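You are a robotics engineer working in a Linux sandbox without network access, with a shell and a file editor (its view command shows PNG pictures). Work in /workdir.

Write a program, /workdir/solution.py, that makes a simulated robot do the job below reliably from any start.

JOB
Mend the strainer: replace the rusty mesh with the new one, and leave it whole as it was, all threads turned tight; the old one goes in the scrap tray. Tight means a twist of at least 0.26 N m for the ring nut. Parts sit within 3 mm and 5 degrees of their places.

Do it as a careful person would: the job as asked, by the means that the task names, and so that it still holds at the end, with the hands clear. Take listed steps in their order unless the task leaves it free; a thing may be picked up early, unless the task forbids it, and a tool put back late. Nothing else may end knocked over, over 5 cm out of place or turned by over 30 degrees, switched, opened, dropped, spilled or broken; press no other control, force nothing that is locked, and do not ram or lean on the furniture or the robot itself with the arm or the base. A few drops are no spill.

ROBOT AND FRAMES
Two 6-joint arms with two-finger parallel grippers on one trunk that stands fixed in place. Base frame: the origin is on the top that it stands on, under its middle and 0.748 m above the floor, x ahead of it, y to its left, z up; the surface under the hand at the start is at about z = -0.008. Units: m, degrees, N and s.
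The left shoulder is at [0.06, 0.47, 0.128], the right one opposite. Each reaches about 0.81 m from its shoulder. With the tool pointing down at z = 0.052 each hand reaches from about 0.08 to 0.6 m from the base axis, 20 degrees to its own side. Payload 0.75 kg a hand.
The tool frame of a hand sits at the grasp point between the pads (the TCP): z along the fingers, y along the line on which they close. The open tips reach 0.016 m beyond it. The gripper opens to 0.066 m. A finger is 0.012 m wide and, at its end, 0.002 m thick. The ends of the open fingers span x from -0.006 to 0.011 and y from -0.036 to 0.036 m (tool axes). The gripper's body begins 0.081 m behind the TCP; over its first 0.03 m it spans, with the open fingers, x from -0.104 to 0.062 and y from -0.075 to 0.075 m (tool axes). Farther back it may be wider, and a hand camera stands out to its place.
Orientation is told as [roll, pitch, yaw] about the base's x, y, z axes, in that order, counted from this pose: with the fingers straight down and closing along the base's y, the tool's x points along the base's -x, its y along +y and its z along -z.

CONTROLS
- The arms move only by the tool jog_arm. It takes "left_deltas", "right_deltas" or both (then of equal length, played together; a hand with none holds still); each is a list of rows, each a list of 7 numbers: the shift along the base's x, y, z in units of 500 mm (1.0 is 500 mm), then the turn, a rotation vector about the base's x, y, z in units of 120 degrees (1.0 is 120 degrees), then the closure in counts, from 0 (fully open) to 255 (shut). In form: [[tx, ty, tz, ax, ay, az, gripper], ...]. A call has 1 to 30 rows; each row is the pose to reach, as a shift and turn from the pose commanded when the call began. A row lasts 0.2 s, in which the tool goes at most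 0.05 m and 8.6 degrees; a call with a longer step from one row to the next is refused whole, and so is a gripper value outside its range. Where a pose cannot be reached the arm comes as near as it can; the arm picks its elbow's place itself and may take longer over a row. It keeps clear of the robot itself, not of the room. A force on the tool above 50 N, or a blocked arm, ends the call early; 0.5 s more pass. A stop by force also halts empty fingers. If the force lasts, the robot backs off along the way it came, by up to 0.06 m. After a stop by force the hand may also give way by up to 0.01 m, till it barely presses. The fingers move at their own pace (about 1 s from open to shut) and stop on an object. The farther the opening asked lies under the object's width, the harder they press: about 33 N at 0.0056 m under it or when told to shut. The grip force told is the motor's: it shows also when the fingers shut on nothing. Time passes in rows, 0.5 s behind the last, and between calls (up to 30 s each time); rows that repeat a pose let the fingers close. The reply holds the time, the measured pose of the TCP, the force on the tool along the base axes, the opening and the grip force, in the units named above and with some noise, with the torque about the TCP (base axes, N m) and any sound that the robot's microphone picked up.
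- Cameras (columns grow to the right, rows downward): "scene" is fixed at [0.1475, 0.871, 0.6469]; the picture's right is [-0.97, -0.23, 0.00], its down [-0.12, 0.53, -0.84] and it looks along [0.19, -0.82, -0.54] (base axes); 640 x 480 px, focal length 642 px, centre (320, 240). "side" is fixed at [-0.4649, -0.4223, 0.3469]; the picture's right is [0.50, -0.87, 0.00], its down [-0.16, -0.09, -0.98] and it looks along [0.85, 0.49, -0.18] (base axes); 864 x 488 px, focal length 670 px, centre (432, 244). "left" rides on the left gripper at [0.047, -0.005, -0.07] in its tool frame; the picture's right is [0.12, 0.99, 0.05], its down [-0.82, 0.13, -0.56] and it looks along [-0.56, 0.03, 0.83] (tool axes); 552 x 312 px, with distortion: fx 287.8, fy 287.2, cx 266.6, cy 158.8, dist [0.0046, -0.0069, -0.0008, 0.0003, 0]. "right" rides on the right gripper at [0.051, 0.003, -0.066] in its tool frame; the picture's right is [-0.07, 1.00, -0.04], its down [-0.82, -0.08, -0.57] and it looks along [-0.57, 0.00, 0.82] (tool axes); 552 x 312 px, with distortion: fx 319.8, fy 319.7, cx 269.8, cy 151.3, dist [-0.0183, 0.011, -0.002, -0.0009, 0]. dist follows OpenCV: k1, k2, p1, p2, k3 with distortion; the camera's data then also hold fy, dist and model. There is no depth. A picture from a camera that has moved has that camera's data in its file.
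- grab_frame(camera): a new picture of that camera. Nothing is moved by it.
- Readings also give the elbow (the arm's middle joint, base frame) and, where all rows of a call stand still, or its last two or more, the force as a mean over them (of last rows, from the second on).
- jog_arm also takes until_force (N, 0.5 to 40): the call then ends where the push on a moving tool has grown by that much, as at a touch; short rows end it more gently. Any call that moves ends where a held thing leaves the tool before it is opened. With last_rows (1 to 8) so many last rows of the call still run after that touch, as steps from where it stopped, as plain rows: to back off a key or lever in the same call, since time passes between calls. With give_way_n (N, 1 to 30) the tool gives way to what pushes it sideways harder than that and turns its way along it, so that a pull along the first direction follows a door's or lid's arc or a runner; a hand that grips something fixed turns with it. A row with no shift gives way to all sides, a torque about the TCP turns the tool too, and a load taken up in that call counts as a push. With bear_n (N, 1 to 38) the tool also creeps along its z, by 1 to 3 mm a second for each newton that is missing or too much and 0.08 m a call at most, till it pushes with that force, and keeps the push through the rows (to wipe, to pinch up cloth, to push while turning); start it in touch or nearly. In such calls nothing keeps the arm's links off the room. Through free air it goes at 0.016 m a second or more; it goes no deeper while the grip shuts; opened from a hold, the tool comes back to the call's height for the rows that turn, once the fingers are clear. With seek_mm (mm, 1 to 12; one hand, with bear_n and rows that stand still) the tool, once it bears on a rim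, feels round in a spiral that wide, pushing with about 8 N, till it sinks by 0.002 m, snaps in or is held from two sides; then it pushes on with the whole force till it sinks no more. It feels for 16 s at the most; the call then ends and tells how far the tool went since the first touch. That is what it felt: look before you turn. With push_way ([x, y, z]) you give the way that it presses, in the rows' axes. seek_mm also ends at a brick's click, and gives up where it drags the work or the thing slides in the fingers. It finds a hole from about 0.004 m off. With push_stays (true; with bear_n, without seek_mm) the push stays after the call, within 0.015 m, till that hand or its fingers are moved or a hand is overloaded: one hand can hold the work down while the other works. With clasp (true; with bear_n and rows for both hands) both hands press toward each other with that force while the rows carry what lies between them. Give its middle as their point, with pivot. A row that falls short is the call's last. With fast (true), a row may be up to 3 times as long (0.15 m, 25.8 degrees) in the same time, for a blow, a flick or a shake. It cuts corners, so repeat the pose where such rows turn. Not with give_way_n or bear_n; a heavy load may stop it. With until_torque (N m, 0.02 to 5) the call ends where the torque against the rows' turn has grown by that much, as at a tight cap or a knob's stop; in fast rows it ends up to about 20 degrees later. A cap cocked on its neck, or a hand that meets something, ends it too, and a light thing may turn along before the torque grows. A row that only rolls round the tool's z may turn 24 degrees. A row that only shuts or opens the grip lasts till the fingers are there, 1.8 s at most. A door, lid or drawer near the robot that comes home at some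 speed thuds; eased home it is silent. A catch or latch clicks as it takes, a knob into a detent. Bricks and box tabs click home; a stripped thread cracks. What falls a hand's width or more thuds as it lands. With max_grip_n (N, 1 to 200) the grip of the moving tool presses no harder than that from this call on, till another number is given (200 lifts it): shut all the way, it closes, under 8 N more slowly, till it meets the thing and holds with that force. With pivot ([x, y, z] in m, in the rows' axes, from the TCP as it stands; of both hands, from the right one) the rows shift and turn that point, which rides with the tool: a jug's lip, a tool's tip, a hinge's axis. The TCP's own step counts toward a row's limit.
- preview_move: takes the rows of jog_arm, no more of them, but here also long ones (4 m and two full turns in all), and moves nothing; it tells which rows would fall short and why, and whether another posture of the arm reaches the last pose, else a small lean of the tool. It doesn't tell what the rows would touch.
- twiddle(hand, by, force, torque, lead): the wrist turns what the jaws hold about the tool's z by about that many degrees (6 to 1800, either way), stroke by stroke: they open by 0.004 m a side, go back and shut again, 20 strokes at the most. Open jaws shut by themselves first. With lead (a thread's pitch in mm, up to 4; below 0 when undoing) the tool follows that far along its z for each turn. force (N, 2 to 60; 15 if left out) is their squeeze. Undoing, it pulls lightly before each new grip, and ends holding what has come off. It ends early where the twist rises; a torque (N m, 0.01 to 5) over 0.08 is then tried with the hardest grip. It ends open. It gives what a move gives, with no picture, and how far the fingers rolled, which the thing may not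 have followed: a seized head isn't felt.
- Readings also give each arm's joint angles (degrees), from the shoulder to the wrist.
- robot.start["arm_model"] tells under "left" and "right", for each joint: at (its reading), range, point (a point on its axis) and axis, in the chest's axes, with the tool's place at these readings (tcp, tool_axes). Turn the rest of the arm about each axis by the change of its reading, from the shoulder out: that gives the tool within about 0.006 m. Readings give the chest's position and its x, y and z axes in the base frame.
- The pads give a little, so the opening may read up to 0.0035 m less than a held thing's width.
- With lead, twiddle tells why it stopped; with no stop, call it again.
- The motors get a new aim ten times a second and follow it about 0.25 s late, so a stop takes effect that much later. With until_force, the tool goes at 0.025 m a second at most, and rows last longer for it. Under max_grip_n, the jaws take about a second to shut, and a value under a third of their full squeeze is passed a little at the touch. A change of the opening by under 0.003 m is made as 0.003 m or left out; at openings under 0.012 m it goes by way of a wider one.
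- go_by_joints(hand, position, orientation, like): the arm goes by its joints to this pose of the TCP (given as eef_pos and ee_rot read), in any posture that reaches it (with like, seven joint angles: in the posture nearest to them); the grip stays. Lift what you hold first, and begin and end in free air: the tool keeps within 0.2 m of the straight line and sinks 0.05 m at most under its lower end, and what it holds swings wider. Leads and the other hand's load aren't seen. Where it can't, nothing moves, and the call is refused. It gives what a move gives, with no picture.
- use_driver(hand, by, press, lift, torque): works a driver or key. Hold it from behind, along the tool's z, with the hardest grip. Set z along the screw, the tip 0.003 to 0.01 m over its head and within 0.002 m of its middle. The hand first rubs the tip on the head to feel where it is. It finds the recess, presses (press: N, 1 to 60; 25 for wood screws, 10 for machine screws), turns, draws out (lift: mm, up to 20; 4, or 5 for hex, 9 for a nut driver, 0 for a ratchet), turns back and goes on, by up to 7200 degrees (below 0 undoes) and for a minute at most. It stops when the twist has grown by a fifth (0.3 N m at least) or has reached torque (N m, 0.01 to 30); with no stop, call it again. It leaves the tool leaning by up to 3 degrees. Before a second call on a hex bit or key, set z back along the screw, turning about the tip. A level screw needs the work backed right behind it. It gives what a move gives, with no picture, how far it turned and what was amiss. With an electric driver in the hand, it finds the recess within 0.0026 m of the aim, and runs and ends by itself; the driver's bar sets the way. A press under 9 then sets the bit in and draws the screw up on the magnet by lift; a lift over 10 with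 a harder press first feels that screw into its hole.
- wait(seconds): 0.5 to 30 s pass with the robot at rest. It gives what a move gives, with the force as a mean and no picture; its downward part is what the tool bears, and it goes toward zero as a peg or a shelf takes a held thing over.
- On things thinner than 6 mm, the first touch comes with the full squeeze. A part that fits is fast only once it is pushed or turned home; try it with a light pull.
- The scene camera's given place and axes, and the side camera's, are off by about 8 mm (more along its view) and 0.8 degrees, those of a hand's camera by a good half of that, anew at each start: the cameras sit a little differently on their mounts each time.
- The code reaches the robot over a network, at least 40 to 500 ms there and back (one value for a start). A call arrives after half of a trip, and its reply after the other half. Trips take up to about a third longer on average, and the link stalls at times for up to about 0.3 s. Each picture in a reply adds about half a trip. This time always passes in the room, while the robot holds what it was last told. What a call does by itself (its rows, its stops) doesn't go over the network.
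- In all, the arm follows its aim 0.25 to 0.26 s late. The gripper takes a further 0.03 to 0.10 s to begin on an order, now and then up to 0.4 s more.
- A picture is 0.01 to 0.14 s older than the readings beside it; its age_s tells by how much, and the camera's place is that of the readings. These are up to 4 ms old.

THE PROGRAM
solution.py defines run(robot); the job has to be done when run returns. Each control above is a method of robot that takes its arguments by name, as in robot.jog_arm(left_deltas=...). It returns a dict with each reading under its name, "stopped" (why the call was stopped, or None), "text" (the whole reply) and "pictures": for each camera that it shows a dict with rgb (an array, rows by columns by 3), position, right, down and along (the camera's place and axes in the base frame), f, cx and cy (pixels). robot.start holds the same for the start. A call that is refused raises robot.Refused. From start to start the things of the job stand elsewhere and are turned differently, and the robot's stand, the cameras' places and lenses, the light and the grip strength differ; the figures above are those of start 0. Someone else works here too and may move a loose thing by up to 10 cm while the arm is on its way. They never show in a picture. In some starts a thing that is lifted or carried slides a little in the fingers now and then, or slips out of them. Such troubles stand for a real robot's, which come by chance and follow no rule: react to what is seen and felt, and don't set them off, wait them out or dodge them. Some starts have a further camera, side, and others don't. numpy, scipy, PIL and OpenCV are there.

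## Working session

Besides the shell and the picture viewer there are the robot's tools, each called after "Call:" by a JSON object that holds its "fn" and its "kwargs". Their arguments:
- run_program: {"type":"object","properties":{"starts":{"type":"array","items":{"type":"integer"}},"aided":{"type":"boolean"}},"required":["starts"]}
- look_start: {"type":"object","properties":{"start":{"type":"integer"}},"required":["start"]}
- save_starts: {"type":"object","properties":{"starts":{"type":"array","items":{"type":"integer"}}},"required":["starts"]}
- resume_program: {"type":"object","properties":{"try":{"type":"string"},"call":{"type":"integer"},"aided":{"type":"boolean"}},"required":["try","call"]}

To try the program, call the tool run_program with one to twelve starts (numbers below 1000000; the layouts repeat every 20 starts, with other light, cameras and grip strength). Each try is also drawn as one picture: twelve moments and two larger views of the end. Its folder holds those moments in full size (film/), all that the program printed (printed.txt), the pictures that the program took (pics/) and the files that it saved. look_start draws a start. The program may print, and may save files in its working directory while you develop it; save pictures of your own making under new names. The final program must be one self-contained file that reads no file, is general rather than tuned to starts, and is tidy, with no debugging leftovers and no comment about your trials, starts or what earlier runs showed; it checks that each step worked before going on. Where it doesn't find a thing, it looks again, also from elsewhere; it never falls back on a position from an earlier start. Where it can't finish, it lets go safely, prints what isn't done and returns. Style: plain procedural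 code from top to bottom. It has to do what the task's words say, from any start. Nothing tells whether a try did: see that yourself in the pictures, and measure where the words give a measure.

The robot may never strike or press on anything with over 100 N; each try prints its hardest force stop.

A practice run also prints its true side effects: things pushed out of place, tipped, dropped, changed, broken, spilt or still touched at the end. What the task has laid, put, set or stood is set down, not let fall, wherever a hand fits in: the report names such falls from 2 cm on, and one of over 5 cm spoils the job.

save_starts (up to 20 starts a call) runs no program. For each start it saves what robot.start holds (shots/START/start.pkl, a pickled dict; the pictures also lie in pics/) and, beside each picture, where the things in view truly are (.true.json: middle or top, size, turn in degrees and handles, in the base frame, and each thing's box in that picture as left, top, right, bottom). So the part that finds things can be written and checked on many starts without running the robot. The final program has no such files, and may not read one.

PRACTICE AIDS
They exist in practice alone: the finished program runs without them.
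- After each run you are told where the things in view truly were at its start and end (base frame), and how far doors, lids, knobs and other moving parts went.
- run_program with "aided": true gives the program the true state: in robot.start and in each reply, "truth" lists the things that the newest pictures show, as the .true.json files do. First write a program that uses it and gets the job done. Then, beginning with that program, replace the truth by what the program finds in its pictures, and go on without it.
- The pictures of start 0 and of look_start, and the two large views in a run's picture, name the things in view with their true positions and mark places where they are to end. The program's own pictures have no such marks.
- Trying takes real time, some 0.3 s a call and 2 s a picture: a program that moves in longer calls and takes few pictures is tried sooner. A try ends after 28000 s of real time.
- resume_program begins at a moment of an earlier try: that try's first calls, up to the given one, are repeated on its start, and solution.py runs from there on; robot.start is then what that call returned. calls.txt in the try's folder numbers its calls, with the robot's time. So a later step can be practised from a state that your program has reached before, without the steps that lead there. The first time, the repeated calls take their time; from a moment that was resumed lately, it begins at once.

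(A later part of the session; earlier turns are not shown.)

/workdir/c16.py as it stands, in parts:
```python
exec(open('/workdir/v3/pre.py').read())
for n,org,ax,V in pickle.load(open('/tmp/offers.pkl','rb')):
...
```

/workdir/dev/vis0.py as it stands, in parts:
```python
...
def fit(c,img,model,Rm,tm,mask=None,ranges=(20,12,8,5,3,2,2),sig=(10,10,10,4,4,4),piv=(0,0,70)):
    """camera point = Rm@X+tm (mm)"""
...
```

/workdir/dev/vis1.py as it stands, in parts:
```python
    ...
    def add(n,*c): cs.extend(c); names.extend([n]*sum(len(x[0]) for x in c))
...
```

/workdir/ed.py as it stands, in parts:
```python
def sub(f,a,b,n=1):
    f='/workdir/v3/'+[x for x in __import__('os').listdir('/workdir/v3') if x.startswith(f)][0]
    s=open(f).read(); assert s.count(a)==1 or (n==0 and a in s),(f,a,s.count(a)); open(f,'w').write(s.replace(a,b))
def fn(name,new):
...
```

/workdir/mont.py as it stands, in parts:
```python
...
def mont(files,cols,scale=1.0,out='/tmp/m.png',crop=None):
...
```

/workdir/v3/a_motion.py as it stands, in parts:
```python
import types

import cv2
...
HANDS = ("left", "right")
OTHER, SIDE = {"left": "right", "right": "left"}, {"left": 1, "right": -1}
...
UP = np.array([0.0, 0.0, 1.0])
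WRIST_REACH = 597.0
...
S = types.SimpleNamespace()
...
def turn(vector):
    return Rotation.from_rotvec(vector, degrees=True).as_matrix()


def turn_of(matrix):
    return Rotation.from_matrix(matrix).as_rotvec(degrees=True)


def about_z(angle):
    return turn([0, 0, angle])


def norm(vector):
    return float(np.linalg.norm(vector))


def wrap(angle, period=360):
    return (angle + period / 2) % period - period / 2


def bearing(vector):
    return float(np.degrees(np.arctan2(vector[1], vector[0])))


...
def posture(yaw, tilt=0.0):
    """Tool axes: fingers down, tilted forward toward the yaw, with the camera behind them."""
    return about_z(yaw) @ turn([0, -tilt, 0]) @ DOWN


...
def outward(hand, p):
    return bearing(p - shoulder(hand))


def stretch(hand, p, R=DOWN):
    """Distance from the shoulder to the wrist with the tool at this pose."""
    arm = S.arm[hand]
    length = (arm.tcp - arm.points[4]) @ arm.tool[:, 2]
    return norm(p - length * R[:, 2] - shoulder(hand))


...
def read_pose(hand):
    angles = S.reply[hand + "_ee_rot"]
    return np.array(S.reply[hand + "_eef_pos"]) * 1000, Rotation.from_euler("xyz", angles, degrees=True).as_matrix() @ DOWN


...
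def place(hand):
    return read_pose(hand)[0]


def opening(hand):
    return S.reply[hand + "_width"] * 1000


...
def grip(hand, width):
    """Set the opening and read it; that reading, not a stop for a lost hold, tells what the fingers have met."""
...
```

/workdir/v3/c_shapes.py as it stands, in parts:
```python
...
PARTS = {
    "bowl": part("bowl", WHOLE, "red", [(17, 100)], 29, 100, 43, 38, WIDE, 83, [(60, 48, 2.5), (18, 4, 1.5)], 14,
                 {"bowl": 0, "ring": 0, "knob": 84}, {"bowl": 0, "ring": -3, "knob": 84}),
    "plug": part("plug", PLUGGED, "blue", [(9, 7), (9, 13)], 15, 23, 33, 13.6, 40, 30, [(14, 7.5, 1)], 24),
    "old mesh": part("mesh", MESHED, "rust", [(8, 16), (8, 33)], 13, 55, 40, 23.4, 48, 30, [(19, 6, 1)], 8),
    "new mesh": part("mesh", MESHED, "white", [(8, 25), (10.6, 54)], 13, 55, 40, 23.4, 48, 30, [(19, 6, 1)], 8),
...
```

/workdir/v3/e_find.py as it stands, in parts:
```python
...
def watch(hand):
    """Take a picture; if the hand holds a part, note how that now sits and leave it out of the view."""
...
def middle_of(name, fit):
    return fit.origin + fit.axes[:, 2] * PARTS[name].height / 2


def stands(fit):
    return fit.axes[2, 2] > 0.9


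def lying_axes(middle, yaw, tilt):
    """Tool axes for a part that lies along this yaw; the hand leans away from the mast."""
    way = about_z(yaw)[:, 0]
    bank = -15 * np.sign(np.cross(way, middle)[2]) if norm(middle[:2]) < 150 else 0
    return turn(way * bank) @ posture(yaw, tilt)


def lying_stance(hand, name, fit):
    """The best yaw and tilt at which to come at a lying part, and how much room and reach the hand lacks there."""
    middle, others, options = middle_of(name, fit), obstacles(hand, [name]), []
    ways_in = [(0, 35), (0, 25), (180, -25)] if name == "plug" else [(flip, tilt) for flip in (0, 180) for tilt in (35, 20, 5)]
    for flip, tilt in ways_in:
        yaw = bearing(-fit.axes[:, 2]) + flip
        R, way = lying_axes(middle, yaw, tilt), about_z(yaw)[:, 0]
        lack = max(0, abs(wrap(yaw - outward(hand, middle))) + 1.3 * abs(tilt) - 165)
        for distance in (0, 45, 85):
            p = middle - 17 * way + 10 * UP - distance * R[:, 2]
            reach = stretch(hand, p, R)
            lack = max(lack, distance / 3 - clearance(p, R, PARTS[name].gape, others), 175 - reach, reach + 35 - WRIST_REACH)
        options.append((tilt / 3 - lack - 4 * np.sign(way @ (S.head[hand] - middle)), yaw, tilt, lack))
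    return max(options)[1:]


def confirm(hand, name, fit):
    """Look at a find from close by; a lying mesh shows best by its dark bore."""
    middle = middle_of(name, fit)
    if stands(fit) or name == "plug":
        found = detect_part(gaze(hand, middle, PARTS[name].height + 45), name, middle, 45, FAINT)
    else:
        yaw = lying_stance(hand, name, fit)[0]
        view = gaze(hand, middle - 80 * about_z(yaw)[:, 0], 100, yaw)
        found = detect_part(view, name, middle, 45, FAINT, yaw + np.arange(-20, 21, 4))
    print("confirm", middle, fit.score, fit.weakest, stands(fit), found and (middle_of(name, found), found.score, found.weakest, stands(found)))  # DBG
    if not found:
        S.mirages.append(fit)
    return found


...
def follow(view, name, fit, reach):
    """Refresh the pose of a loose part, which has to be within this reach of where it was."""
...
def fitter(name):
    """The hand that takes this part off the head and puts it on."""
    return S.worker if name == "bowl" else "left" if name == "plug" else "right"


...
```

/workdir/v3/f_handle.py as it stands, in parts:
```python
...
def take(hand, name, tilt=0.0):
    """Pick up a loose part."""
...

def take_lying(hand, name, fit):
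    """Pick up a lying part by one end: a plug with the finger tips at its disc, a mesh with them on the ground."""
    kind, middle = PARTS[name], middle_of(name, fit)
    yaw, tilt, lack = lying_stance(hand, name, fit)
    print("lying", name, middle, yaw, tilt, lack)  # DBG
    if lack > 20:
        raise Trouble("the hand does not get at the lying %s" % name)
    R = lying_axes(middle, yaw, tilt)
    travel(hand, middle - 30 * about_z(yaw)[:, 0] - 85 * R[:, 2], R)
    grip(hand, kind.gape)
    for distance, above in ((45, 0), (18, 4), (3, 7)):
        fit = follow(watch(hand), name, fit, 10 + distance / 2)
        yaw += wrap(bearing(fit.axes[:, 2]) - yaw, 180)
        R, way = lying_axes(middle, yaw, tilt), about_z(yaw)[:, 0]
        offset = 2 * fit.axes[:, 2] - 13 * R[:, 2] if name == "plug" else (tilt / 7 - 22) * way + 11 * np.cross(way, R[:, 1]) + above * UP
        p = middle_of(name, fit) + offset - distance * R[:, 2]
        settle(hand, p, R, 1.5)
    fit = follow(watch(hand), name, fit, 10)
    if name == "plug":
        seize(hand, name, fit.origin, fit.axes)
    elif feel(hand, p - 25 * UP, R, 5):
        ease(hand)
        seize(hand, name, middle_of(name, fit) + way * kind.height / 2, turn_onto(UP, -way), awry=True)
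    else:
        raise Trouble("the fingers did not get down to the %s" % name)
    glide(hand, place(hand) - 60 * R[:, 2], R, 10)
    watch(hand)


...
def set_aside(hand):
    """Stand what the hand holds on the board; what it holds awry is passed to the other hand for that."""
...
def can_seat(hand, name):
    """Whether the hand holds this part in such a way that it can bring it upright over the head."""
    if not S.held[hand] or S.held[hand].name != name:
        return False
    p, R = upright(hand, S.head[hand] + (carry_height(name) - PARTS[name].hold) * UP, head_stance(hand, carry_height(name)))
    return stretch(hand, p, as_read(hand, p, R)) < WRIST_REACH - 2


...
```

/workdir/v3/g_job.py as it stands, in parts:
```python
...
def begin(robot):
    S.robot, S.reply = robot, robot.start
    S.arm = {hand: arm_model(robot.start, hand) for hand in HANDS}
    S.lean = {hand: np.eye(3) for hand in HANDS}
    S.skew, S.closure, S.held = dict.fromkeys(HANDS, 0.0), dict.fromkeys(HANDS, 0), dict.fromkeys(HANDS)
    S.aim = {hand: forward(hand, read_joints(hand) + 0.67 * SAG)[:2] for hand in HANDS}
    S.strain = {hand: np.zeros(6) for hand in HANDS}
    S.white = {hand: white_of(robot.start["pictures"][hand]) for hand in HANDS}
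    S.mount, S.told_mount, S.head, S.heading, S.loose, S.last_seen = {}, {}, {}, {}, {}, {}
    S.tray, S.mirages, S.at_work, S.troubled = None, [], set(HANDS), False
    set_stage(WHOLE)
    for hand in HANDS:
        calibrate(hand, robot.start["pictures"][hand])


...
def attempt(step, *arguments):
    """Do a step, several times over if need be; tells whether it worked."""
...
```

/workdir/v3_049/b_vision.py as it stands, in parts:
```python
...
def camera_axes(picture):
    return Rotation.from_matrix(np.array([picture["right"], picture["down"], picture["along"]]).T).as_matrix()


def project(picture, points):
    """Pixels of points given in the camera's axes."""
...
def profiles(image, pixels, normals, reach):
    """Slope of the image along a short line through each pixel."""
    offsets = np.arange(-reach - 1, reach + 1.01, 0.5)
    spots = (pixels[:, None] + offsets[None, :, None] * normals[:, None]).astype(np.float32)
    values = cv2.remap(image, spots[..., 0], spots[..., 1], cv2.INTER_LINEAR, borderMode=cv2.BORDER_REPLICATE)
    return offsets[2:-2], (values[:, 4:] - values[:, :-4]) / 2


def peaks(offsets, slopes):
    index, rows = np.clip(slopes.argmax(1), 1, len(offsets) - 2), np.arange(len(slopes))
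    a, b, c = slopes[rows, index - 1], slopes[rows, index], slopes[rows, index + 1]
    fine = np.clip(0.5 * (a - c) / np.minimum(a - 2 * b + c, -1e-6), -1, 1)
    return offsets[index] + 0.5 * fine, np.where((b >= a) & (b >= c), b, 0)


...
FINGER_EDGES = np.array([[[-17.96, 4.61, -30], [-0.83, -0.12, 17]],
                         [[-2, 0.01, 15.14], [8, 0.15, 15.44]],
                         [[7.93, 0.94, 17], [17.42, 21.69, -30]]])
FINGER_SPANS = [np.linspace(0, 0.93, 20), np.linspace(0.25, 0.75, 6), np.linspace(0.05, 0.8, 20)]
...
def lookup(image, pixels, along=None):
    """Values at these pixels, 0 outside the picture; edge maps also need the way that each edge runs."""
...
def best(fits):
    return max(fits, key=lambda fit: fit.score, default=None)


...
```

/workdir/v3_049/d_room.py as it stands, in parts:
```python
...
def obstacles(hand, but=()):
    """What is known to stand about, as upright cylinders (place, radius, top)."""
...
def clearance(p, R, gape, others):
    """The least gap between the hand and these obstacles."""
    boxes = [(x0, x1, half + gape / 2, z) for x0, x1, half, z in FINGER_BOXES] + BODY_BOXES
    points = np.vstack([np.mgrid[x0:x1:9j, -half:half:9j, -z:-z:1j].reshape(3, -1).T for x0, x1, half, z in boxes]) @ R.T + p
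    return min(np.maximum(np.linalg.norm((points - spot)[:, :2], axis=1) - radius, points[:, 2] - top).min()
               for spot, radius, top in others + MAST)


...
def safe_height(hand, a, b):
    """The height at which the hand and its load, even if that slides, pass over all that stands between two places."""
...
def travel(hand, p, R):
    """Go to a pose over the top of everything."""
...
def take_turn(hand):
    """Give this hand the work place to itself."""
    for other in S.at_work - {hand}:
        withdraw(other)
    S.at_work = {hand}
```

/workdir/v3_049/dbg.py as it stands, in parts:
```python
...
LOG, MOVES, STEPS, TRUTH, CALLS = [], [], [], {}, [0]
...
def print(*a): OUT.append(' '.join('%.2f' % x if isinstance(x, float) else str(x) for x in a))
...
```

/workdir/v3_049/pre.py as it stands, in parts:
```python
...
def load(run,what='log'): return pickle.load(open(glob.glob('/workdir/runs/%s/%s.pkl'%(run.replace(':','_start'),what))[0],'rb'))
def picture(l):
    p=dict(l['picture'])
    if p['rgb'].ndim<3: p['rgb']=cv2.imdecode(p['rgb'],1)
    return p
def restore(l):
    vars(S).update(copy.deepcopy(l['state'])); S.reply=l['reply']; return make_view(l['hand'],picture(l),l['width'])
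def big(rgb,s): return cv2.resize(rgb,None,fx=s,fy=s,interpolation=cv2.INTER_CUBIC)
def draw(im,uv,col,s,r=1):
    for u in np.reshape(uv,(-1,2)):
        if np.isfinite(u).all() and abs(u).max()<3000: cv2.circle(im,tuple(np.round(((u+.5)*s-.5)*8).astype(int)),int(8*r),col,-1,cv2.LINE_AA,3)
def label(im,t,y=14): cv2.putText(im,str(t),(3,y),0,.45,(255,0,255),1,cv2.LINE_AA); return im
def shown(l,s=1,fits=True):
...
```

View /tmp/m.png

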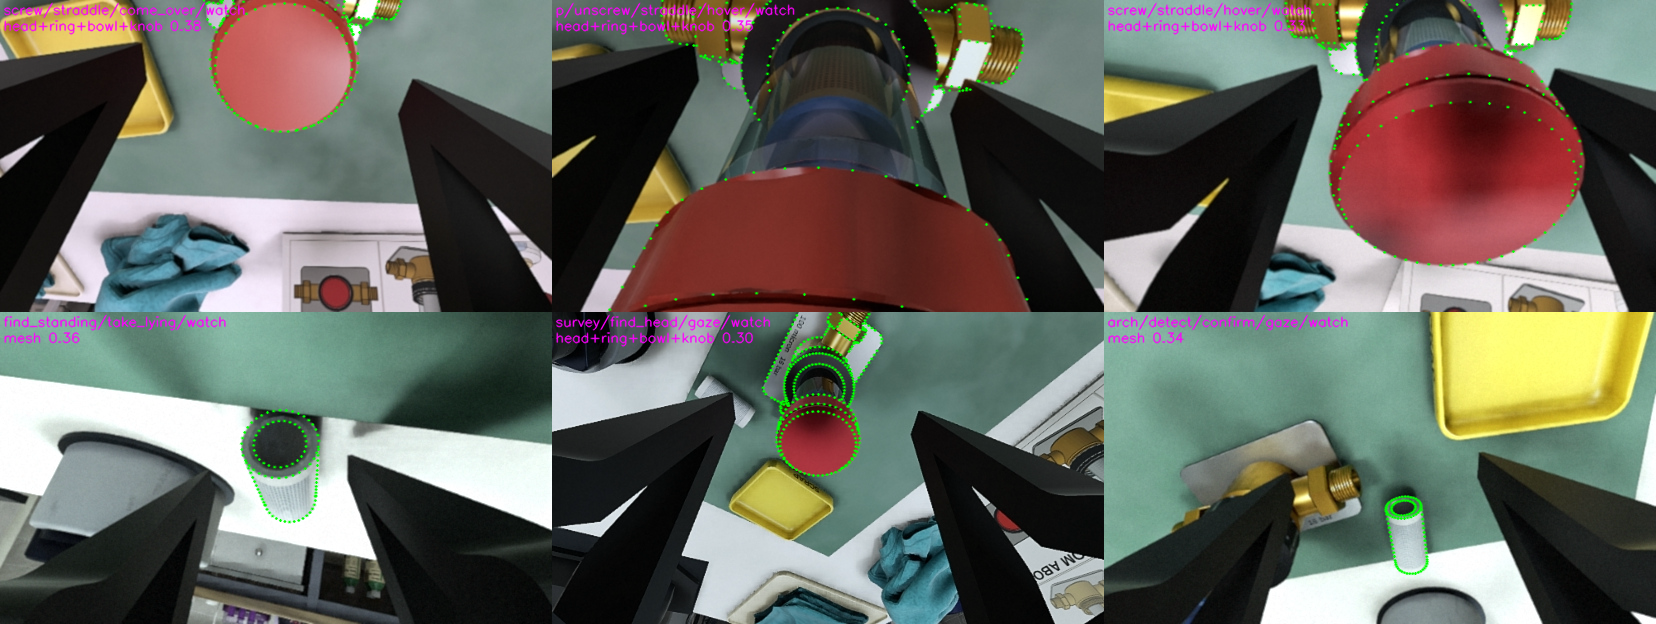

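```bash
cd /workdir && python3 - <<'E'
exec(open('/workdir/v3/pre.py').read())
for f in sorted(glob.glob('runs/0[45]*/log.pkl')):
    n=int(f.split('start')[1].split('/')[0])
    if n%20 not in (9,12) or f<'runs/046': continue
    L=pickle.load(open(f,'rb'))
    for a,l in zip(L,L[1:]):
        h=l['state']['held']['right']
        if 'take_lying' in a['tag'] and a['state']['held']['right']:
            d=h.axes[:,2]; nrm=np.cross([0,1,0],d); nrm*=np.sign(nrm[2])
            t=[t for t in L[L.index(a)-1]['truth'] if 'new' in t['name']] if 0 else ''
            print(f[5:17],h.origin,'corner past axis %.1f'%((np.array([8,0,16])-h.origin)@nrm),a['width']); break
ims=[]
for r in ('050:324','050:320'):
    L=load(r); l=[l for l in L if l['hand']=='left'][0]; v=restore(l); im=big(v.picture['rgb'],1.4)
    spot,axes=S.mount['left']
    for side in (-1,1):
        for edge,span in zip(FINGER_EDGES,FINGER_SPANS):
            a,b=(edge+[0,33,0])*[1,side,1]; P=a+span[:,None]*(b-a)
            draw(im,project(v.picture,(P-spot)@axes),(0,255,0),1.4,1.5); draw(im,project(v.picture,(P-S.told_mount['left'][0])@S.told_mount['left'][1]),(255,0,0),1.4,1.5)
    ims.append(im)
mont(ims,2)
R=[]
for f in sorted(glob.glob('runs/0[45]*/steps.pkl')):
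    st=pickle.load(open(f,'rb'))
    if not st: continue
    st=st[0]['state']
    for h in HANDS: R.append(np.r_[st['mount'][h][0]-st['told_mount'][h][0],turn_of(st['mount'][h][1]@st['told_mount'][h][1].T),int(f.split('start')[1].split('/')[0])])
R=np.unique(np.round(R,1),axis=0); print(len(R),R.mean(0),R.std(0)); print(R[np.argsort(-np.abs(R[:,3:6]).max(1))[:6]]); print(R[np.argsort(-np.abs(R[:,:3]).max(1))[:6]])
E
grep -h "^palm" runs/04[4-9]*/out.txt runs/05*/out.txt | sed 's/.*\(7[0-9]\.[0-9]*\).*/\1/' | sort -n | awk '{a[NR]=$1}END{print NR,a[1],a[2],a[3],a[int(NR/2)],a[NR-1],a[NR]}'
```

```text
046_start209 [-32.1  -0.4  36.8] corner past axis 5.9 23.8
046_start229 [-32.8  -0.1  37.1] corner past axis 6.1 23.8
046_start232 [-32.7   0.2  35.5] corner past axis 7.4 23.7
046_start249 [-32.8  -0.5  36.4] corner past axis 6.4 23.7
046_start252 [-33.   -0.4  36.4] corner past axis 7.1 23.8
046_start269 [-31.9   0.   35.8] corner past axis 6.0 23.7
048_start289 [-32.2  -0.1  37. ] corner past axis 5.7 23.8
049_start312 [-26.    0.2  40.2] corner past axis -1.8 23.0
050_start312 [-31.4  -0.2  35.2] corner past axis 7.2 23.8
050_start329 [-31.6  -0.6  35.9] corner past axis 6.5 23.8
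050_start332 [-29.9  -0.5  36.2] corner past axis 5.9 23.900000000000002
050_start352 [-30.1  -0.4  34.6] corner past axis 6.6 23.8
123 [  0.    0.4  -0.7  -0.1   0.   -0.1 682.7] [   4.1    2.7    4.8    0.3    0.3    0.4 1795.7]
[[   -5.4    -0.3    -1.5    -0.5    -0.3    -1.8   324. ]
 [    3.3     1.4    -3.7    -0.4     0.1    -1.1   236. ]
 [   -9.6    -1.8     8.4    -0.6    -0.8    -1.    216. ]
 [   -1.3     6.3     0.3    -0.1     0.3    -0.9 10013. ]
 [    3.5    -2.6    -2.     -0.9     0.1     0.    230. ]
 [   -1.9     2.9     4.2    -0.2     0.8     0.3     1. ]]
[[ 11.8   0.7  -2.9   0.   -0.3  -0.2   3. ]
 [ -8.1  -0.   11.3  -0.5   0.2  -0.3 234. ]
 [ -7.8   0.4  11.   -0.3  -0.    0.5 214. ]
 [  9.4  -1.5 -10.7  -0.1   0.    0.2 215. ]
 [-10.6  -0.8   4.4   0.   -0.1  -0.2 215. ]
 [ -5.4   2.7  10.6  -0.3   0.3  -0.2 201. ]]
88 75.6 75.7 75.8 76.5 77.5 78.
```

View /tmp/m.png

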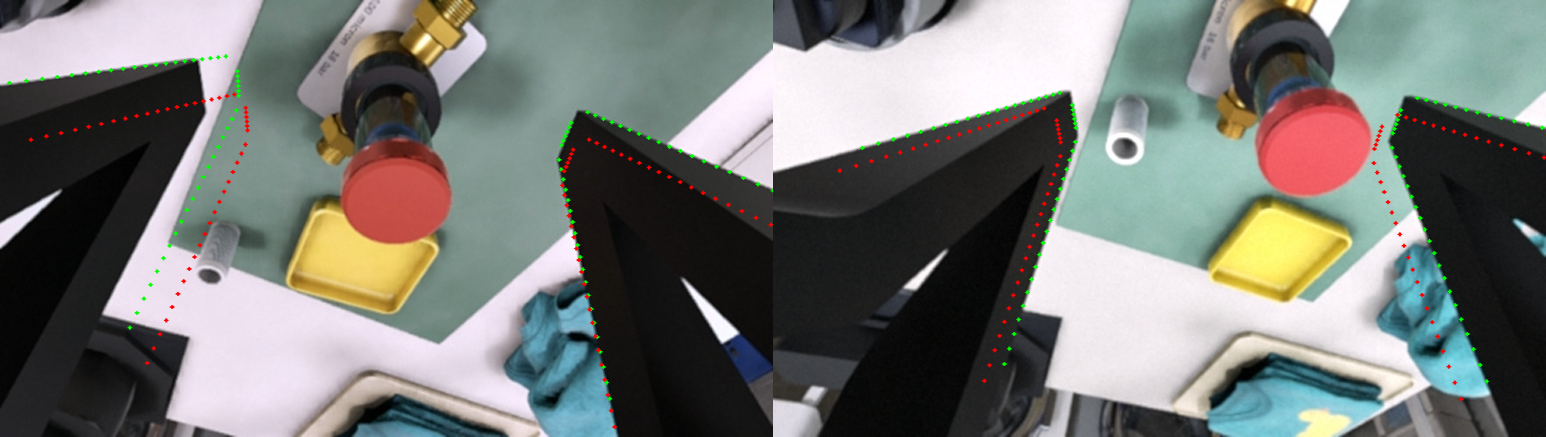

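Call:
{"fn": "save_starts", "kwargs": {"starts": [324]}}

```text
shots/324: start.pkl, pics/000_scene.true.json, pics/000_right.true.json, pics/000_left.true.json, pics/000_side.true.json
```

```bash
cd /workdir && python3 - <<'E'
from ed import *
fn('calibrate','''
def calibrate(hand, picture):
    """Find how the hand's camera truly sits from the dark fingers in its picture."""
    p, R = read_pose(hand)
    spot, axes = R.T @ (np.array(picture["position"]) * 1000 - p), R.T @ camera_axes(picture)
    S.told_mount[hand] = spot, axes
    points, tangents = [], []
    for side in (-1, 1):
        for edge, span in zip(FINGER_EDGES, FINGER_SPANS):
            a, b = (edge + [0, opening(hand) / 2, 0]) * [1, side, 1]
            points.append(a + span[:, None] * (b - a))
            tangents.append(np.tile(side * (b - a) / norm(b - a), (len(span), 1)))
    points, tangents = np.vstack(points), np.vstack(tangents)
    image = np.log(cv2.GaussianBlur(picture["rgb"].astype(np.float32).mean(2), (0, 0), 0.7) + 40)

    def seen(shift, swing):
        pixels, onward = [project(picture, (where - spot - shift) @ (turn(swing) @ axes)) for where in (points, points + 0.1 * tangents)]
        along = onward - pixels
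        return pixels, along[..., ::-1] * [1, -1] / np.linalg.norm(along, axis=-1, keepdims=True)

    shifts = np.mgrid[-18:19:1.5, -18:19:1.5, -27:28:3].reshape(3, -1).T @ axes.T
    pixels, normals = seen(shifts[:, None], np.zeros(3))
    outside, inside = lookup(image, pixels + 5 * normals), lookup(image, pixels - 5 * normals)
    contrast = (np.clip(outside - inside, 0, 0.5) * (inside > 0)).mean(1)
    x, spread = np.r_[shifts[contrast.argmax()], 0, 0, 0], np.array([4, 4, 4, 0.3, 0.3, 0.3])
    for reach in (12, 8, 4, 3, 2, 2):
        pixels, normals = seen(x[:3], x[3:])
        offset, strength = peaks(*profiles(image, pixels, normals, reach))
        good = (strength > 0.08) & (pixels > 4).all(1) & (pixels < np.array(image.shape[::-1]) - 5).all(1)
        found, scale = pixels + offset[:, None] * normals, max(0.5, reach / 5)
        x = least_squares(lambda y: np.r_[((seen(y[:3], y[3:])[0] - found) * normals).sum(1)[good] / scale, y / spread], x, loss="soft_l1").x
    S.mount[hand] = spot + x[:3], turn(x[3:]) @ axes
''')
E
cat > cal.py <<'E'
exec(open('/workdir/v3/pre.py').read())
import time
rng=np.random.default_rng(1); done=set(); E=[]; X=[]
for f in sorted(glob.glob('runs/0[45]*/log.pkl'))[::-1]:
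    n=int(f.split('start')[1].split('/')[0].split('_')[0])
    if n in done: continue
    L=pickle.load(open(f,'rb'))
    if not L or not L[0]['tag'].startswith('survey'): continue
    done.add(n)
    for h in HANDS:
        l=[l for l in L if l['hand']==h]
        if not l: continue
        l=l[0]; v=restore(l); old=S.mount[h][0].copy(); told=S.told_mount[h]; pic=picture(l); t=time.time()
        calibrate(h,pic); t=time.time()-t; a=S.mount[h][0].copy(); X.append((a-told[0])@told[1])
        pic['position']=np.array(pic['position'])+read_pose(h)[1]@(a-told[0]+told[1]@(rng.uniform(-1,1,3)*[15,15,24]))/1000
        calibrate(h,pic); b=S.mount[h][0]; E.append((norm(a-old),norm(b-a)))
        if max(E[-1])>1.2: print(n,h,a-old,b-a,X[-1])
print(len(E),np.median(E,0),t,np.std(X,0),np.abs(X).max(0))
E
python3 cal.py
```

```text
324 left [-2.5  4.5  9.5] [-0.  0.  0.] [ 4.2  1.5 11.2]
112 [0.3 0. ] 0.16869139671325684 [2.8 2.8 5.8] [ 9.1  8.4 13.9]
```

```bash
cd /workdir && python3 - <<'E'
from ed import *
fn('lying_axes','''
def lying_axes(yaw, tilt, bank):
    """Tool axes for a part that lies along this yaw; the bank leans the hand to the side."""
    return turn(about_z(yaw)[:, 0] * bank) @ posture(yaw, tilt)
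''')
fn('lying_stance','''
def lying_stance(hand, name, fit):
    """How much room and reach the hand lacks at a lying part, with the yaw, tilt and bank that suit it best."""
    middle, others, options = middle_of(name, fit), obstacles(hand, [name]), []
    ways_in = [(0, 35), (0, 25), (180, -25)] if name == "plug" else itertools.product((0, 180), (35, 20, 5))
    for (flip, tilt), bank in itertools.product(ways_in, (-15, 0, 15)):
        yaw = bearing(-fit.axes[:, 2]) + flip
        R, way = lying_axes(yaw, tilt, bank), about_z(yaw)[:, 0]
        lack = max(0, abs(wrap(yaw - outward(hand, middle))) + 1.3 * abs(tilt) - 165)
        for distance in (0, 45, 85):
            p = middle - 17 * way + 10 * UP - distance * R[:, 2]
            reach = stretch(hand, p, R)
            lack = max(lack, 10 + distance / 4 - clearance(p, R, PARTS[name].gape, others), 185 - reach, reach + 45 - WRIST_REACH)
        options.append((tilt / 3 - abs(bank) / 5 - lack, lack, yaw, tilt, bank))
    return max(options)[1:]
''')
sub('a_','import types\n','import itertools\nimport types\n')
sub('e_','yaw = lying_stance(hand, name, fit)[0]','yaw = lying_stance(hand, name, fit)[1]')
sub('f_','''    yaw, tilt, lack = lying_stance(hand, name, fit)
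    print("lying", name, middle, yaw, tilt, lack)  # DBG
    if lack > 20:''','''    lack, yaw, tilt, bank = lying_stance(hand, name, fit)
    print("lying", name, middle, yaw, tilt, bank, lack)  # DBG
    if lack > 32:''')
sub('f_','lying_axes(middle, yaw, tilt)','lying_axes(yaw, tilt, bank)',0)
sub('f_','''    fit = follow(watch(hand), name, fit, 10)
    if name == "plug":''','''    fit = follow(watch(hand), name, fit, 10)
    grip(hand, kind.width + 12)
    if name == "plug":''')
E
python3 - <<'E'
exec(open('/workdir/v3/pre.py').read())
for f in sorted(glob.glob('runs/0[45]*/log.pkl')):
    n=int(f.split('start')[1].split('/')[0])
    if f<'runs/046' or n%20 not in (9,12) and n not in (234,317,230): continue
    L=pickle.load(open(f,'rb')); seen=[]
    for l in L:
        if 'confirm' in l['tag'] and l['fits']:
            restore(l); fit=max(l['fits'],key=lambda x:x['score']); fit=types.SimpleNamespace(**fit); name='old mesh' if 'scrap' in l['tag'] else 'new mesh'
            m=middle_of(name,fit)
            if stands(fit) or fit.score<0.25 or any(norm(m-x)<30 for x in seen): continue
            seen.append(m); print(f[5:17],m.round(),np.array(lying_stance('right',name,fit)))
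E
cat > xp/drops.py <<'E'

def _T(name):
    t = TRUTH.get({'plug': 'swirl plug', 'bowl': 'strainer bowl', 'old mesh': 'rusty mesh'}.get(name, name))
    return t and (np.array(t['centre']) * 1000, t['tilt'], t['t'])
def drop(name, height):
    hand = fitter(name)
    take_turn(hand)
    for _ in range(300):
        p = S.head[hand] + [RNG.uniform(-90, 60), SIDE[hand] * RNG.uniform(-20, 220), 0]
        if p[0] > 130 and all(norm((p - q)[:2]) > r + 60 for q, r, _ in obstacles(hand)): break
    p[2] = max(p[2] + height, safe_height(hand, p, p) - 10)
    travel(hand, p, posture(outward(hand, p) + RNG.uniform(-90, 90), RNG.uniform(0, 30)))
    print('DROP', name, place(hand)); grip(hand, 60); grip(hand, 0); S.troubled = True
def fetch(name):
    hand = fitter(name); take_turn(hand)
    if not can_seat(hand, name):
        set_aside(hand); take(hand, name)
    print('GOT', name, _T(name), opening(hand), S.reply['t'])
def cycles(name, n):
    for i in range(n):
        drop(name, RNG.uniform(60, 120))
        if not attempt(fetch, name): print('Not done', name, _T(name)); return False
    return True
def _run(robot):
    global RNG
    begin(robot)
    RNG = np.random.default_rng(int(abs(np.array(robot.start['left_joint angles'] + robot.start['right_joint angles']) @ np.arange(14) * 100)) % 100003)
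    for s in (survey, open_up, draw_plug, free_old_mesh, scrap):
        if not attempt(s): return
    cycles('plug', 5)
    if attempt(fetch, 'new mesh'): cycles('new mesh', 3)
E
python3 mk3.py extra=xp/drops.py
```

```text
046_start209 [ 77. -70.   8.] [ 0.  76.4 35.   0. ]
046_start232 [  4. -94.  12.] [ 11.4 170.9  35.  -15. ]
046_start249 [  60. -146.    9.] [ 0.  78.2 35.   0. ]
048_start289 [  46. -104.    7.] [  0.  168.1  35.    0. ]
049_start230 [ 275. -256.    2.] [ 0.8 64.5 35.   0. ]
049_start234 [ 337. -117.   10.] [  16.9 -172.6   20.     0. ]
049_start234 [337. -68.   5.] [   5.1 -161.     5.     0. ]
049_start317 [ 200. -333.    0.] [ 0.  52.2  5.  15. ]
050_start329 [  43. -104.    7.] [  0.  169.5  35.    0. ]
050_start332 [  9. -93.  13.] [ 10.2 169.2  35.  -15. ]
050_start349 [  42. -103.    5.] [  0.  170.1  35.    0. ]
050_start349 [134. -33.  14.] [ 14.7 161.4  35.  -15. ]
```

Call:
{"fn": "run_program", "kwargs": {"starts": [324,349,321,325,327,331], "aided": true}}

```text
start 324: the program ran to its end; ended at 501 s after 330 calls; force stops 0; side effects: wf swirl is still touched; picture: runs/052_start324/film.png
truly, at the start (base frame, m): new mesh middle [0.171, -0.18, 0.028], turned -144.0 degrees; swirl plug middle [0.239, 0.008, 0.104], turned -105.0 degrees; strainer bowl middle [0.239, 0.008, 0.098], turned -105.0 degrees; ring nut middle [0.239, 0.008, 0.057], turned -105.0 degrees; drain knob middle [0.239, 0.008, 0.141], turned -105.0 degrees; rusty mesh middle [0.239, 0.008, 0.074], turned -105.0 degrees; scrap top [0.287, -0.153, 0.004], turned 2.0 degrees; strainer head middle [0.239, 0.008, 0.03], turned -105.0 degrees; scrap tray middle [0.287, -0.153, 0.011], turned 2.0 degrees; strainer board middle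 [0.302, 0.014, -0.004], turned -96.0 degrees; teal t-shirt middle [0.568, -0.19, 0.024], its own corners (two of the hem, then the upper outer ends) [[0.647, -0.194, -0.006], [0.575, -0.194, -0.007], [0.53, -0.087, -0.007], [0.614, -0.272, -0.007]], the middle of its top edge [0.487, -0.158, -0.003], 20% lying open; strainer leaflet middle [0.616, 0.18, 0.125], turned -93.0 degrees; folded teal t-shirt middle [0.501, -0.468, 0.027], turned 85.0 degrees; folded teal t-shirt middle [0.5, -0.462, 0.006], turned 83.0 degrees; linen tray middle [0.501, -0.465, -0.002], turned 84.0 degrees
truly, at the end (base frame, m): new mesh middle [0.171, -0.179, 0.028], turned -144.0 degrees; swirl plug middle [0.212, 0.336, 0.227], turned -133.0 degrees; strainer bowl middle [0.25, 0.174, 0.048], turned -134.0 degrees; ring nut middle [0.251, 0.173, 0.01], turned -95.0 degrees; drain knob middle [0.25, 0.174, 0.091], turned -134.0 degrees; rusty mesh middle [0.212, 0.336, 0.197], turned -133.0 degrees; scrap top [0.287, -0.152, 0.004], turned 2.0 degrees; strainer head middle [0.251, 0.02, 0.03], turned -91.0 degrees; strainer board middle [0.302, 0.015, -0.004], turned -96.0 degrees; scrap tray middle [0.287, -0.152, 0.011], turned 2.0 degrees; teal t-shirt middle [0.568, -0.19, 0.024], its own corners (two of the hem, then the upper outer ends) [[0.647, -0.194, -0.006], [0.575, -0.194, -0.007], [0.53, -0.087, -0.007], [0.614, -0.272, -0.007]], the middle of its top edge [0.487, -0.158, -0.003], 20% lying open; strainer leaflet middle [0.616, 0.18, 0.125], turned -93.0 degrees
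Trouble: the fingers missed the old mesh.
Trouble: the fingers missed the old mesh.
Trouble: the fingers missed the old mesh.
Trouble: the fingers missed the old mesh.
Trouble: the fingers missed the old mesh.
Trouble: the fingers missed the old mesh. steps 4 t 500.7 L 69 M 256

start 349: the program ran to its end; ended at 1141 s after 666 calls; force stops 0; side effects: none; picture: runs/052_start349/film.png
truly, at the start (base frame, m): new mesh middle [0.043, -0.105, 0.01], turned 80.0 degrees; swirl plug middle [0.21, 0.035, 0.11], turned -97.0 degrees; strainer bowl middle [0.21, 0.035, 0.103], turned -97.0 degrees; ring nut middle [0.21, 0.035, 0.062], turned -97.0 degrees; drain knob middle [0.21, 0.035, 0.147], turned -97.0 degrees; rusty mesh middle [0.21, 0.035, 0.079], turned -97.0 degrees; scrap top [0.235, -0.152, 0.01], turned 161.0 degrees; scrap tray middle [0.235, -0.152, 0.017], turned 161.0 degrees; strainer head middle [0.21, 0.035, 0.036], turned -97.0 degrees; strainer board middle [0.265, 0.021, 0.002], turned -103.0 degrees; strainer leaflet middle [0.582, 0.117, 0.13], turned -99.0 degrees; teal t-shirt middle [0.505, -0.213, 0.03], its own corners (two of the hem, then the upper outer ends) [[0.583, -0.227, -0.001], [0.511, -0.218, -0.001], [0.479, -0.106, -0.001], [0.541, -0.301, -0.001]], the middle of its top edge [0.428, -0.172, 0.003], 20% lying open
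truly, at the end (base frame, m): new mesh middle [0.08, 0.102, 0.01], turned 7.0 degrees; swirl plug middle [0.201, 0.236, 0.019], turned 57.0 degrees; strainer bowl middle [0.215, 0.191, 0.053], turned -137.0 degrees; ring nut middle [0.216, 0.19, 0.015], turned -81.0 degrees; drain knob middle [0.215, 0.191, 0.097], turned -137.0 degrees; rusty mesh middle [0.236, -0.143, 0.037], turned 142.0 degrees; scrap top [0.235, -0.151, 0.01], turned 161.0 degrees; strainer head middle [0.208, 0.038, 0.036], turned -97.0 degrees; strainer board middle [0.264, 0.022, 0.002], turned -103.0 degrees; scrap tray middle [0.235, -0.151, 0.017], turned 161.0 degrees
Trouble: the plug is not where it was.
Trouble: the hand does not get at the lying plug.
Trouble: the hand does not get at the lying plug.
Trouble: the hand does not get at the lying plug.
Trouble: the hand does not get at the lying plug.
Trouble: the hand does not get at the lying plug.
Not done plug (array([201., 236.,  19.]), 51, None)
Trouble: the new mesh is not where it was.
Trouble: the new mesh is nowhere to be seen.
Trouble: the new mesh is nowhere to be seen.
Trouble: the new mesh is nowhere to be seen.
Trouble: the new mesh is nowhere to be seen.
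Trouble: the new mesh is nowhere to be seen.
Not done new mesh (array([ 80., 102.,  10.]), 90, None) steps 8 t 1140.4 L 174 M 479

start 321: the program ran to its end; ended at 550 s after 387 calls; force stops 0; side effects: wf worn is still touched; wf swirl is still touched; picture: runs/052_start321/film.png
truly, at the start (base frame, m): new mesh middle [0.253, -0.095, 0.035], turned 156.0 degrees; swirl plug middle [0.211, 0.106, 0.112], turned -94.0 degrees; strainer bowl middle [0.211, 0.106, 0.105], turned -94.0 degrees; ring nut middle [0.211, 0.106, 0.064], turned -94.0 degrees; drain knob middle [0.211, 0.106, 0.149], turned -94.0 degrees; rusty mesh middle [0.211, 0.106, 0.081], turned -94.0 degrees; scrap top [0.361, -0.063, 0.012], turned 101.0 degrees; strainer head middle [0.211, 0.106, 0.038], turned -94.0 degrees; strainer board middle [0.282, 0.099, 0.004], turned -79.0 degrees; strainer leaflet middle [0.529, 0.331, 0.132], turned -85.0 degrees; scrap tray middle [0.361, -0.063, 0.019], turned 101.0 degrees
truly, at the end (base frame, m): new mesh middle [0.253, -0.094, 0.035], turned 156.0 degrees; swirl plug middle [0.21, 0.333, 0.225], turned -134.0 degrees; strainer bowl middle [0.227, 0.271, 0.055], turned -142.0 degrees; ring nut middle [0.226, 0.272, 0.017], turned -88.0 degrees; drain knob middle [0.227, 0.271, 0.099], turned -142.0 degrees; rusty mesh middle [0.313, -0.203, 0.223], turned 166.0 degrees; scrap top [0.36, -0.063, 0.012], turned 101.0 degrees; scrap tray middle [0.36, -0.063, 0.019], turned 101.0 degrees; strainer head middle [0.213, 0.111, 0.038], turned -90.0 degrees; strainer board middle [0.282, 0.1, 0.004], turned -79.0 degrees; strainer leaflet middle [0.529, 0.331, 0.132], turned -85.0 degrees; folded teal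 t-shirt middle [0.617, -0.3, 0.035], turned 102.0 degrees; folded teal t-shirt middle [0.615, -0.295, 0.014], turned 101.0 degrees; linen tray middle [0.617, -0.297, 0.006], turned 101.0 degrees; teal t-shirt middle [0.598, -0.015, 0.032], its own corners (two of the hem, then the upper outer ends) [[0.674, 0.005, 0.001], [0.605, -0.017, 0.001], [0.53, 0.072, 0.001], [0.667, -0.08, 0.001]], the middle of its top edge [0.511, -0.009, 0.005], 20% lying open
Trouble: the scrap tray is nowhere to be seen.
Trouble: the scrap tray is nowhere to be seen.
Trouble: the scrap tray is nowhere to be seen.
Trouble: the scrap tray is nowhere to be seen.
Trouble: the scrap tray is nowhere to be seen.
Trouble: the scrap tray is nowhere to be seen. steps 5 t 550.0 L 119 M 263

start 325: the program ran to its end; ended at 1025 s after 746 calls; force stops 0; side effects: wf mesh is still touched; picture: runs/052_start325/film.png
truly, at the start (base frame, m): new mesh middle [0.122, -0.185, 0.028], turned 155.0 degrees; swirl plug middle [0.2, 0.042, 0.105], turned -102.0 degrees; strainer bowl middle [0.2, 0.042, 0.098], turned -102.0 degrees; ring nut middle [0.2, 0.042, 0.057], turned -102.0 degrees; drain knob middle [0.2, 0.042, 0.142], turned -102.0 degrees; rusty mesh middle [0.2, 0.042, 0.074], turned -102.0 degrees; scrap top [0.28, -0.145, 0.005], turned 17.0 degrees; strainer head middle [0.2, 0.042, 0.031], turned -102.0 degrees; scrap tray middle [0.28, -0.145, 0.012], turned 17.0 degrees; strainer board middle [0.263, 0.028, -0.003], turned -102.0 degrees; strainer leaflet middle [0.584, 0.165, 0.125], turned -106.0 degrees; teal t-shirt middle [0.506, -0.204, 0.025], its own corners (two of the hem, then the upper outer ends) [[0.585, -0.216, -0.006], [0.512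, -0.209, -0.006], [0.479, -0.097, -0.006], [0.543, -0.291, -0.006]], the middle of its top edge [0.429, -0.163, -0.002], 20% lying open
truly, at the end (base frame, m): new mesh middle [0.288, -0.013, 0.052], turned -5.0 degrees; swirl plug middle [-0.029, 0.117, 0.004], turned 110.0 degrees; strainer bowl middle [0.215, 0.196, 0.048], turned -136.0 degrees; ring nut middle [0.215, 0.196, 0.01], turned -94.0 degrees; drain knob middle [0.215, 0.196, 0.092], turned -136.0 degrees; rusty mesh middle [0.282, -0.134, 0.032], turned 151.0 degrees; scrap top [0.279, -0.143, 0.005], turned 17.0 degrees; strainer board middle [0.263, 0.029, -0.003], turned -102.0 degrees; strainer head middle [0.198, 0.049, 0.031], turned -102.0 degrees; scrap tray middle [0.279, -0.143, 0.012], turned 17.0 degrees; teal t-shirt middle [0.506, -0.204, 0.025], its own corners (two of the hem, then the upper outer ends) [[0.585, -0.216, -0.006], [0.512, -0.209, -0.006], [0.479, -0.097, -0.006], [0.543, -0.291, -0.006]], the middle of its top edge [0.429, -0.163, -0.002], 20% lying open; strainer leaflet middle [0.584, 0.165, 0.125], turned -106.0 degrees
Trouble: the fingers missed the plug.
Trouble: the fingers missed the plug.
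Trouble: the fingers missed the plug.
Trouble: the fingers missed the plug.
Trouble: the fingers missed the plug.
Trouble: the fingers missed the plug.
Not done plug (array([-29., 117.,   4.]), 122, None)
Trouble: the new mesh is not where it was.
Trouble: the new mesh is not where it was. steps 10 t 1024.6 L 167 M 567

start 327: the program ran to its end; ended at 1114 s after 812 calls; force stops 0; side effects: wf mesh is still touched; picture: runs/052_start327/film.png
truly, at the start (base frame, m): new mesh middle [0.131, -0.065, 0.033], turned -40.0 degrees; swirl plug middle [0.205, 0.088, 0.11], turned -102.0 degrees; strainer bowl middle [0.205, 0.088, 0.103], turned -102.0 degrees; ring nut middle [0.205, 0.088, 0.062], turned -102.0 degrees; drain knob middle [0.205, 0.088, 0.147], turned -102.0 degrees; rusty mesh middle [0.205, 0.088, 0.079], turned -102.0 degrees; scrap top [0.311, -0.107, 0.01], turned 92.0 degrees; strainer leaflet middle [0.534, 0.332, 0.13], turned -91.0 degrees; strainer head middle [0.205, 0.088, 0.036], turned -102.0 degrees; strainer board middle [0.259, 0.076, 0.002], turned -91.0 degrees; folded teal t-shirt middle [0.504, -0.385, 0.033], turned 90.0 degrees; folded teal t-shirt middle [0.503, -0.38, 0.012], turned 89.0 degrees; linen tray middle [0.504, -0.382, 0.004], turned 89.0 degrees
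truly, at the end (base frame, m): new mesh middle [0.185, -0.044, 0.06], turned 148.0 degrees; swirl plug middle [0.06, 0.269, 0.01], turned -90.0 degrees; strainer bowl middle [0.199, 0.237, 0.053], turned -134.0 degrees; ring nut middle [0.199, 0.237, 0.015], turned -84.0 degrees; drain knob middle [0.199, 0.237, 0.097], turned -134.0 degrees; rusty mesh middle [0.313, -0.099, 0.037], turned 146.0 degrees; scrap top [0.311, -0.106, 0.01], turned 92.0 degrees; strainer head middle [0.201, 0.093, 0.036], turned -99.0 degrees; scrap tray middle [0.311, -0.106, 0.017], turned 92.0 degrees; strainer board middle [0.259, 0.076, 0.002], turned -91.0 degrees; sock peg middle [0.077, -0.098, -0.229], turned -91.0 degrees; sock peg middle [0.077, -0.148, -0.229], turned -91.0 degrees; sock airer foot middle [0.179, 0.076, -0.241], turned -46.0 degrees; sock peg middle [0.076, -0.198, -0.229], turned -91.0 degrees; strainer leaflet middle [0.534, 0.332, 0.13], turned -91.0 degrees; sock airer board middle [0.169, 0.077, -0.256], turned -91.0 degrees
Trouble: the fingers missed the plug.
Trouble: the fingers missed the plug.
Trouble: the fingers missed the plug.
Trouble: the plug is not where it was.
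Trouble: the fingers missed the plug.
Trouble: the fingers missed the plug.
Not done plug (array([ 60., 269.,  10.]), 122, None)
Trouble: the new mesh is not where it was. steps 11 t 1113.4 L 171 M 629

start 331: the program ran to its end; ended at 893 s after 675 calls; force stops 0; side effects: wf mesh is still touched; picture: runs/052_start331/film.png
truly, at the start (base frame, m): new mesh middle [0.111, -0.169, 0.03], turned 177.0 degrees; swirl plug middle [0.207, -0.016, 0.106], turned -88.0 degrees; strainer bowl middle [0.207, -0.016, 0.1], turned -88.0 degrees; ring nut middle [0.207, -0.016, 0.058], turned -88.0 degrees; drain knob middle [0.207, -0.016, 0.143], turned -88.0 degrees; rusty mesh middle [0.207, -0.016, 0.076], turned -88.0 degrees; scrap top [0.28, -0.202, 0.006], turned 89.0 degrees; strainer head middle [0.207, -0.016, 0.032], turned -88.0 degrees; scrap tray middle [0.28, -0.202, 0.013], turned 89.0 degrees; strainer board middle [0.258, -0.019, -0.002], turned -101.0 degrees; teal t-shirt middle [0.506, -0.245, 0.026], its own corners (two of the hem, then the upper outer ends) [[0.585, -0.256, -0.005], [0.512, -0.25, -0.005], [0.477, -0.139, -0.005], [0.545, -0.331, -0.005]], the middle of its top edge [0.428, -0.207, -0.001], 20% lying open; strainer leaflet middle [0.591, 0.085, 0.127], turned -102.0 degrees; folded teal t-shirt middle [0.415, -0.517, 0.029], turned 80.0 degrees; folded teal t-shirt middle [0.415, -0.511, 0.008], turned 78.0 degrees; linen tray middle [0.416, -0.514, 0.0], turned 79.0 degrees
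truly, at the end (base frame, m): new mesh middle [0.315, 0.005, 0.054], turned -119.0 degrees; swirl plug middle [0.036, 0.078, 0.007], turned 154.0 degrees; strainer bowl middle [0.321, -0.061, 0.05], turned -48.0 degrees; ring nut middle [0.322, -0.06, 0.012], turned -7.0 degrees; drain knob middle [0.321, -0.061, 0.093], turned -34.0 degrees; rusty mesh middle [0.28, -0.205, 0.034], turned 155.0 degrees; scrap top [0.28, -0.203, 0.006], turned 89.0 degrees; strainer board middle [0.258, -0.02, -0.002], turned -101.0 degrees; strainer head middle [0.206, -0.022, 0.032], turned -88.0 degrees; scrap tray middle [0.28, -0.203, 0.013], turned 89.0 degrees; strainer leaflet middle [0.591, 0.085, 0.127], turned -102.0 degrees; teal t-shirt middle [0.506, -0.245, 0.026], its own corners (two of the hem, then the upper outer ends) [[0.585, -0.256, -0.005], [0.512, -0.25, -0.005], [0.477, -0.139, -0.005], [0.545, -0.331, -0.005]], the middle of its top edge [0.428, -0.207, -0.001], 20% lying open
Trouble: the hand does not get at the lying plug.
Trouble: the hand does not get at the lying plug.
Trouble: the hand does not get at the lying plug.
Trouble: the hand does not get at the lying plug.
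Trouble: the hand does not get at the lying plug.
Trouble: the hand does not get at the lying plug.
Not done plug (array([36., 78.,  7.]), 51, None) steps 11 t 893.2 L 151 M 513
```

```bash
cd /workdir; sed -n '/#2 /,$p' runs/052_start324/out.txt | head -22 | cut -c1-150; python3 - <<'E'
exec(open('/workdir/v3/pre.py').read())
L=load('052:324'); M=load('052:324','moves')
print([(i,m['w']) for i,m in enumerate(M) if 'hand_over/seize' in m['by']])
js=[j for j,l in enumerate(L) if 'hand_over' in l['tag']][:7]; print(js)
L2=load('052:321'); j2=[j for j,l in enumerate(L2) if 'find_tray' in l['tag']][:6]; print(j2,[L2[j]['state']['tray'] for j in j2[:3]],L2[0]['state']['white']['right'].ravel()*100)
mont([label(shown(l,0.8),l['tag'][-30:]) for l in [L[j] for j in js if j!=js[2]]+[L2[j] for j in j2]],3)
E
```

```text
#2 draw_plug t 295.80 L 37 M 163
lift plug 10.00 -1.70 0.34 [-0.   0.3 -0.3] 0.24 [-3.  -2.6  7.1]
hangs 0.19228803 0.14
#3 free_old_mesh t 326.50 L 44 M 180
Trouble: the fingers missed the old mesh.
Trouble: the fingers missed the old mesh.
Trouble: the fingers missed the old mesh.
Trouble: the fingers missed the old mesh.
Trouble: the fingers missed the old mesh.
Trouble: the fingers missed the old mesh.
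[]
[]
[8, 59, 60, 61, 62, 63] [None, array([357.2, -60.1,  12.3]), array([357.2, -60.1,  12.3])] [  8.5  -4.5 525.9]
```

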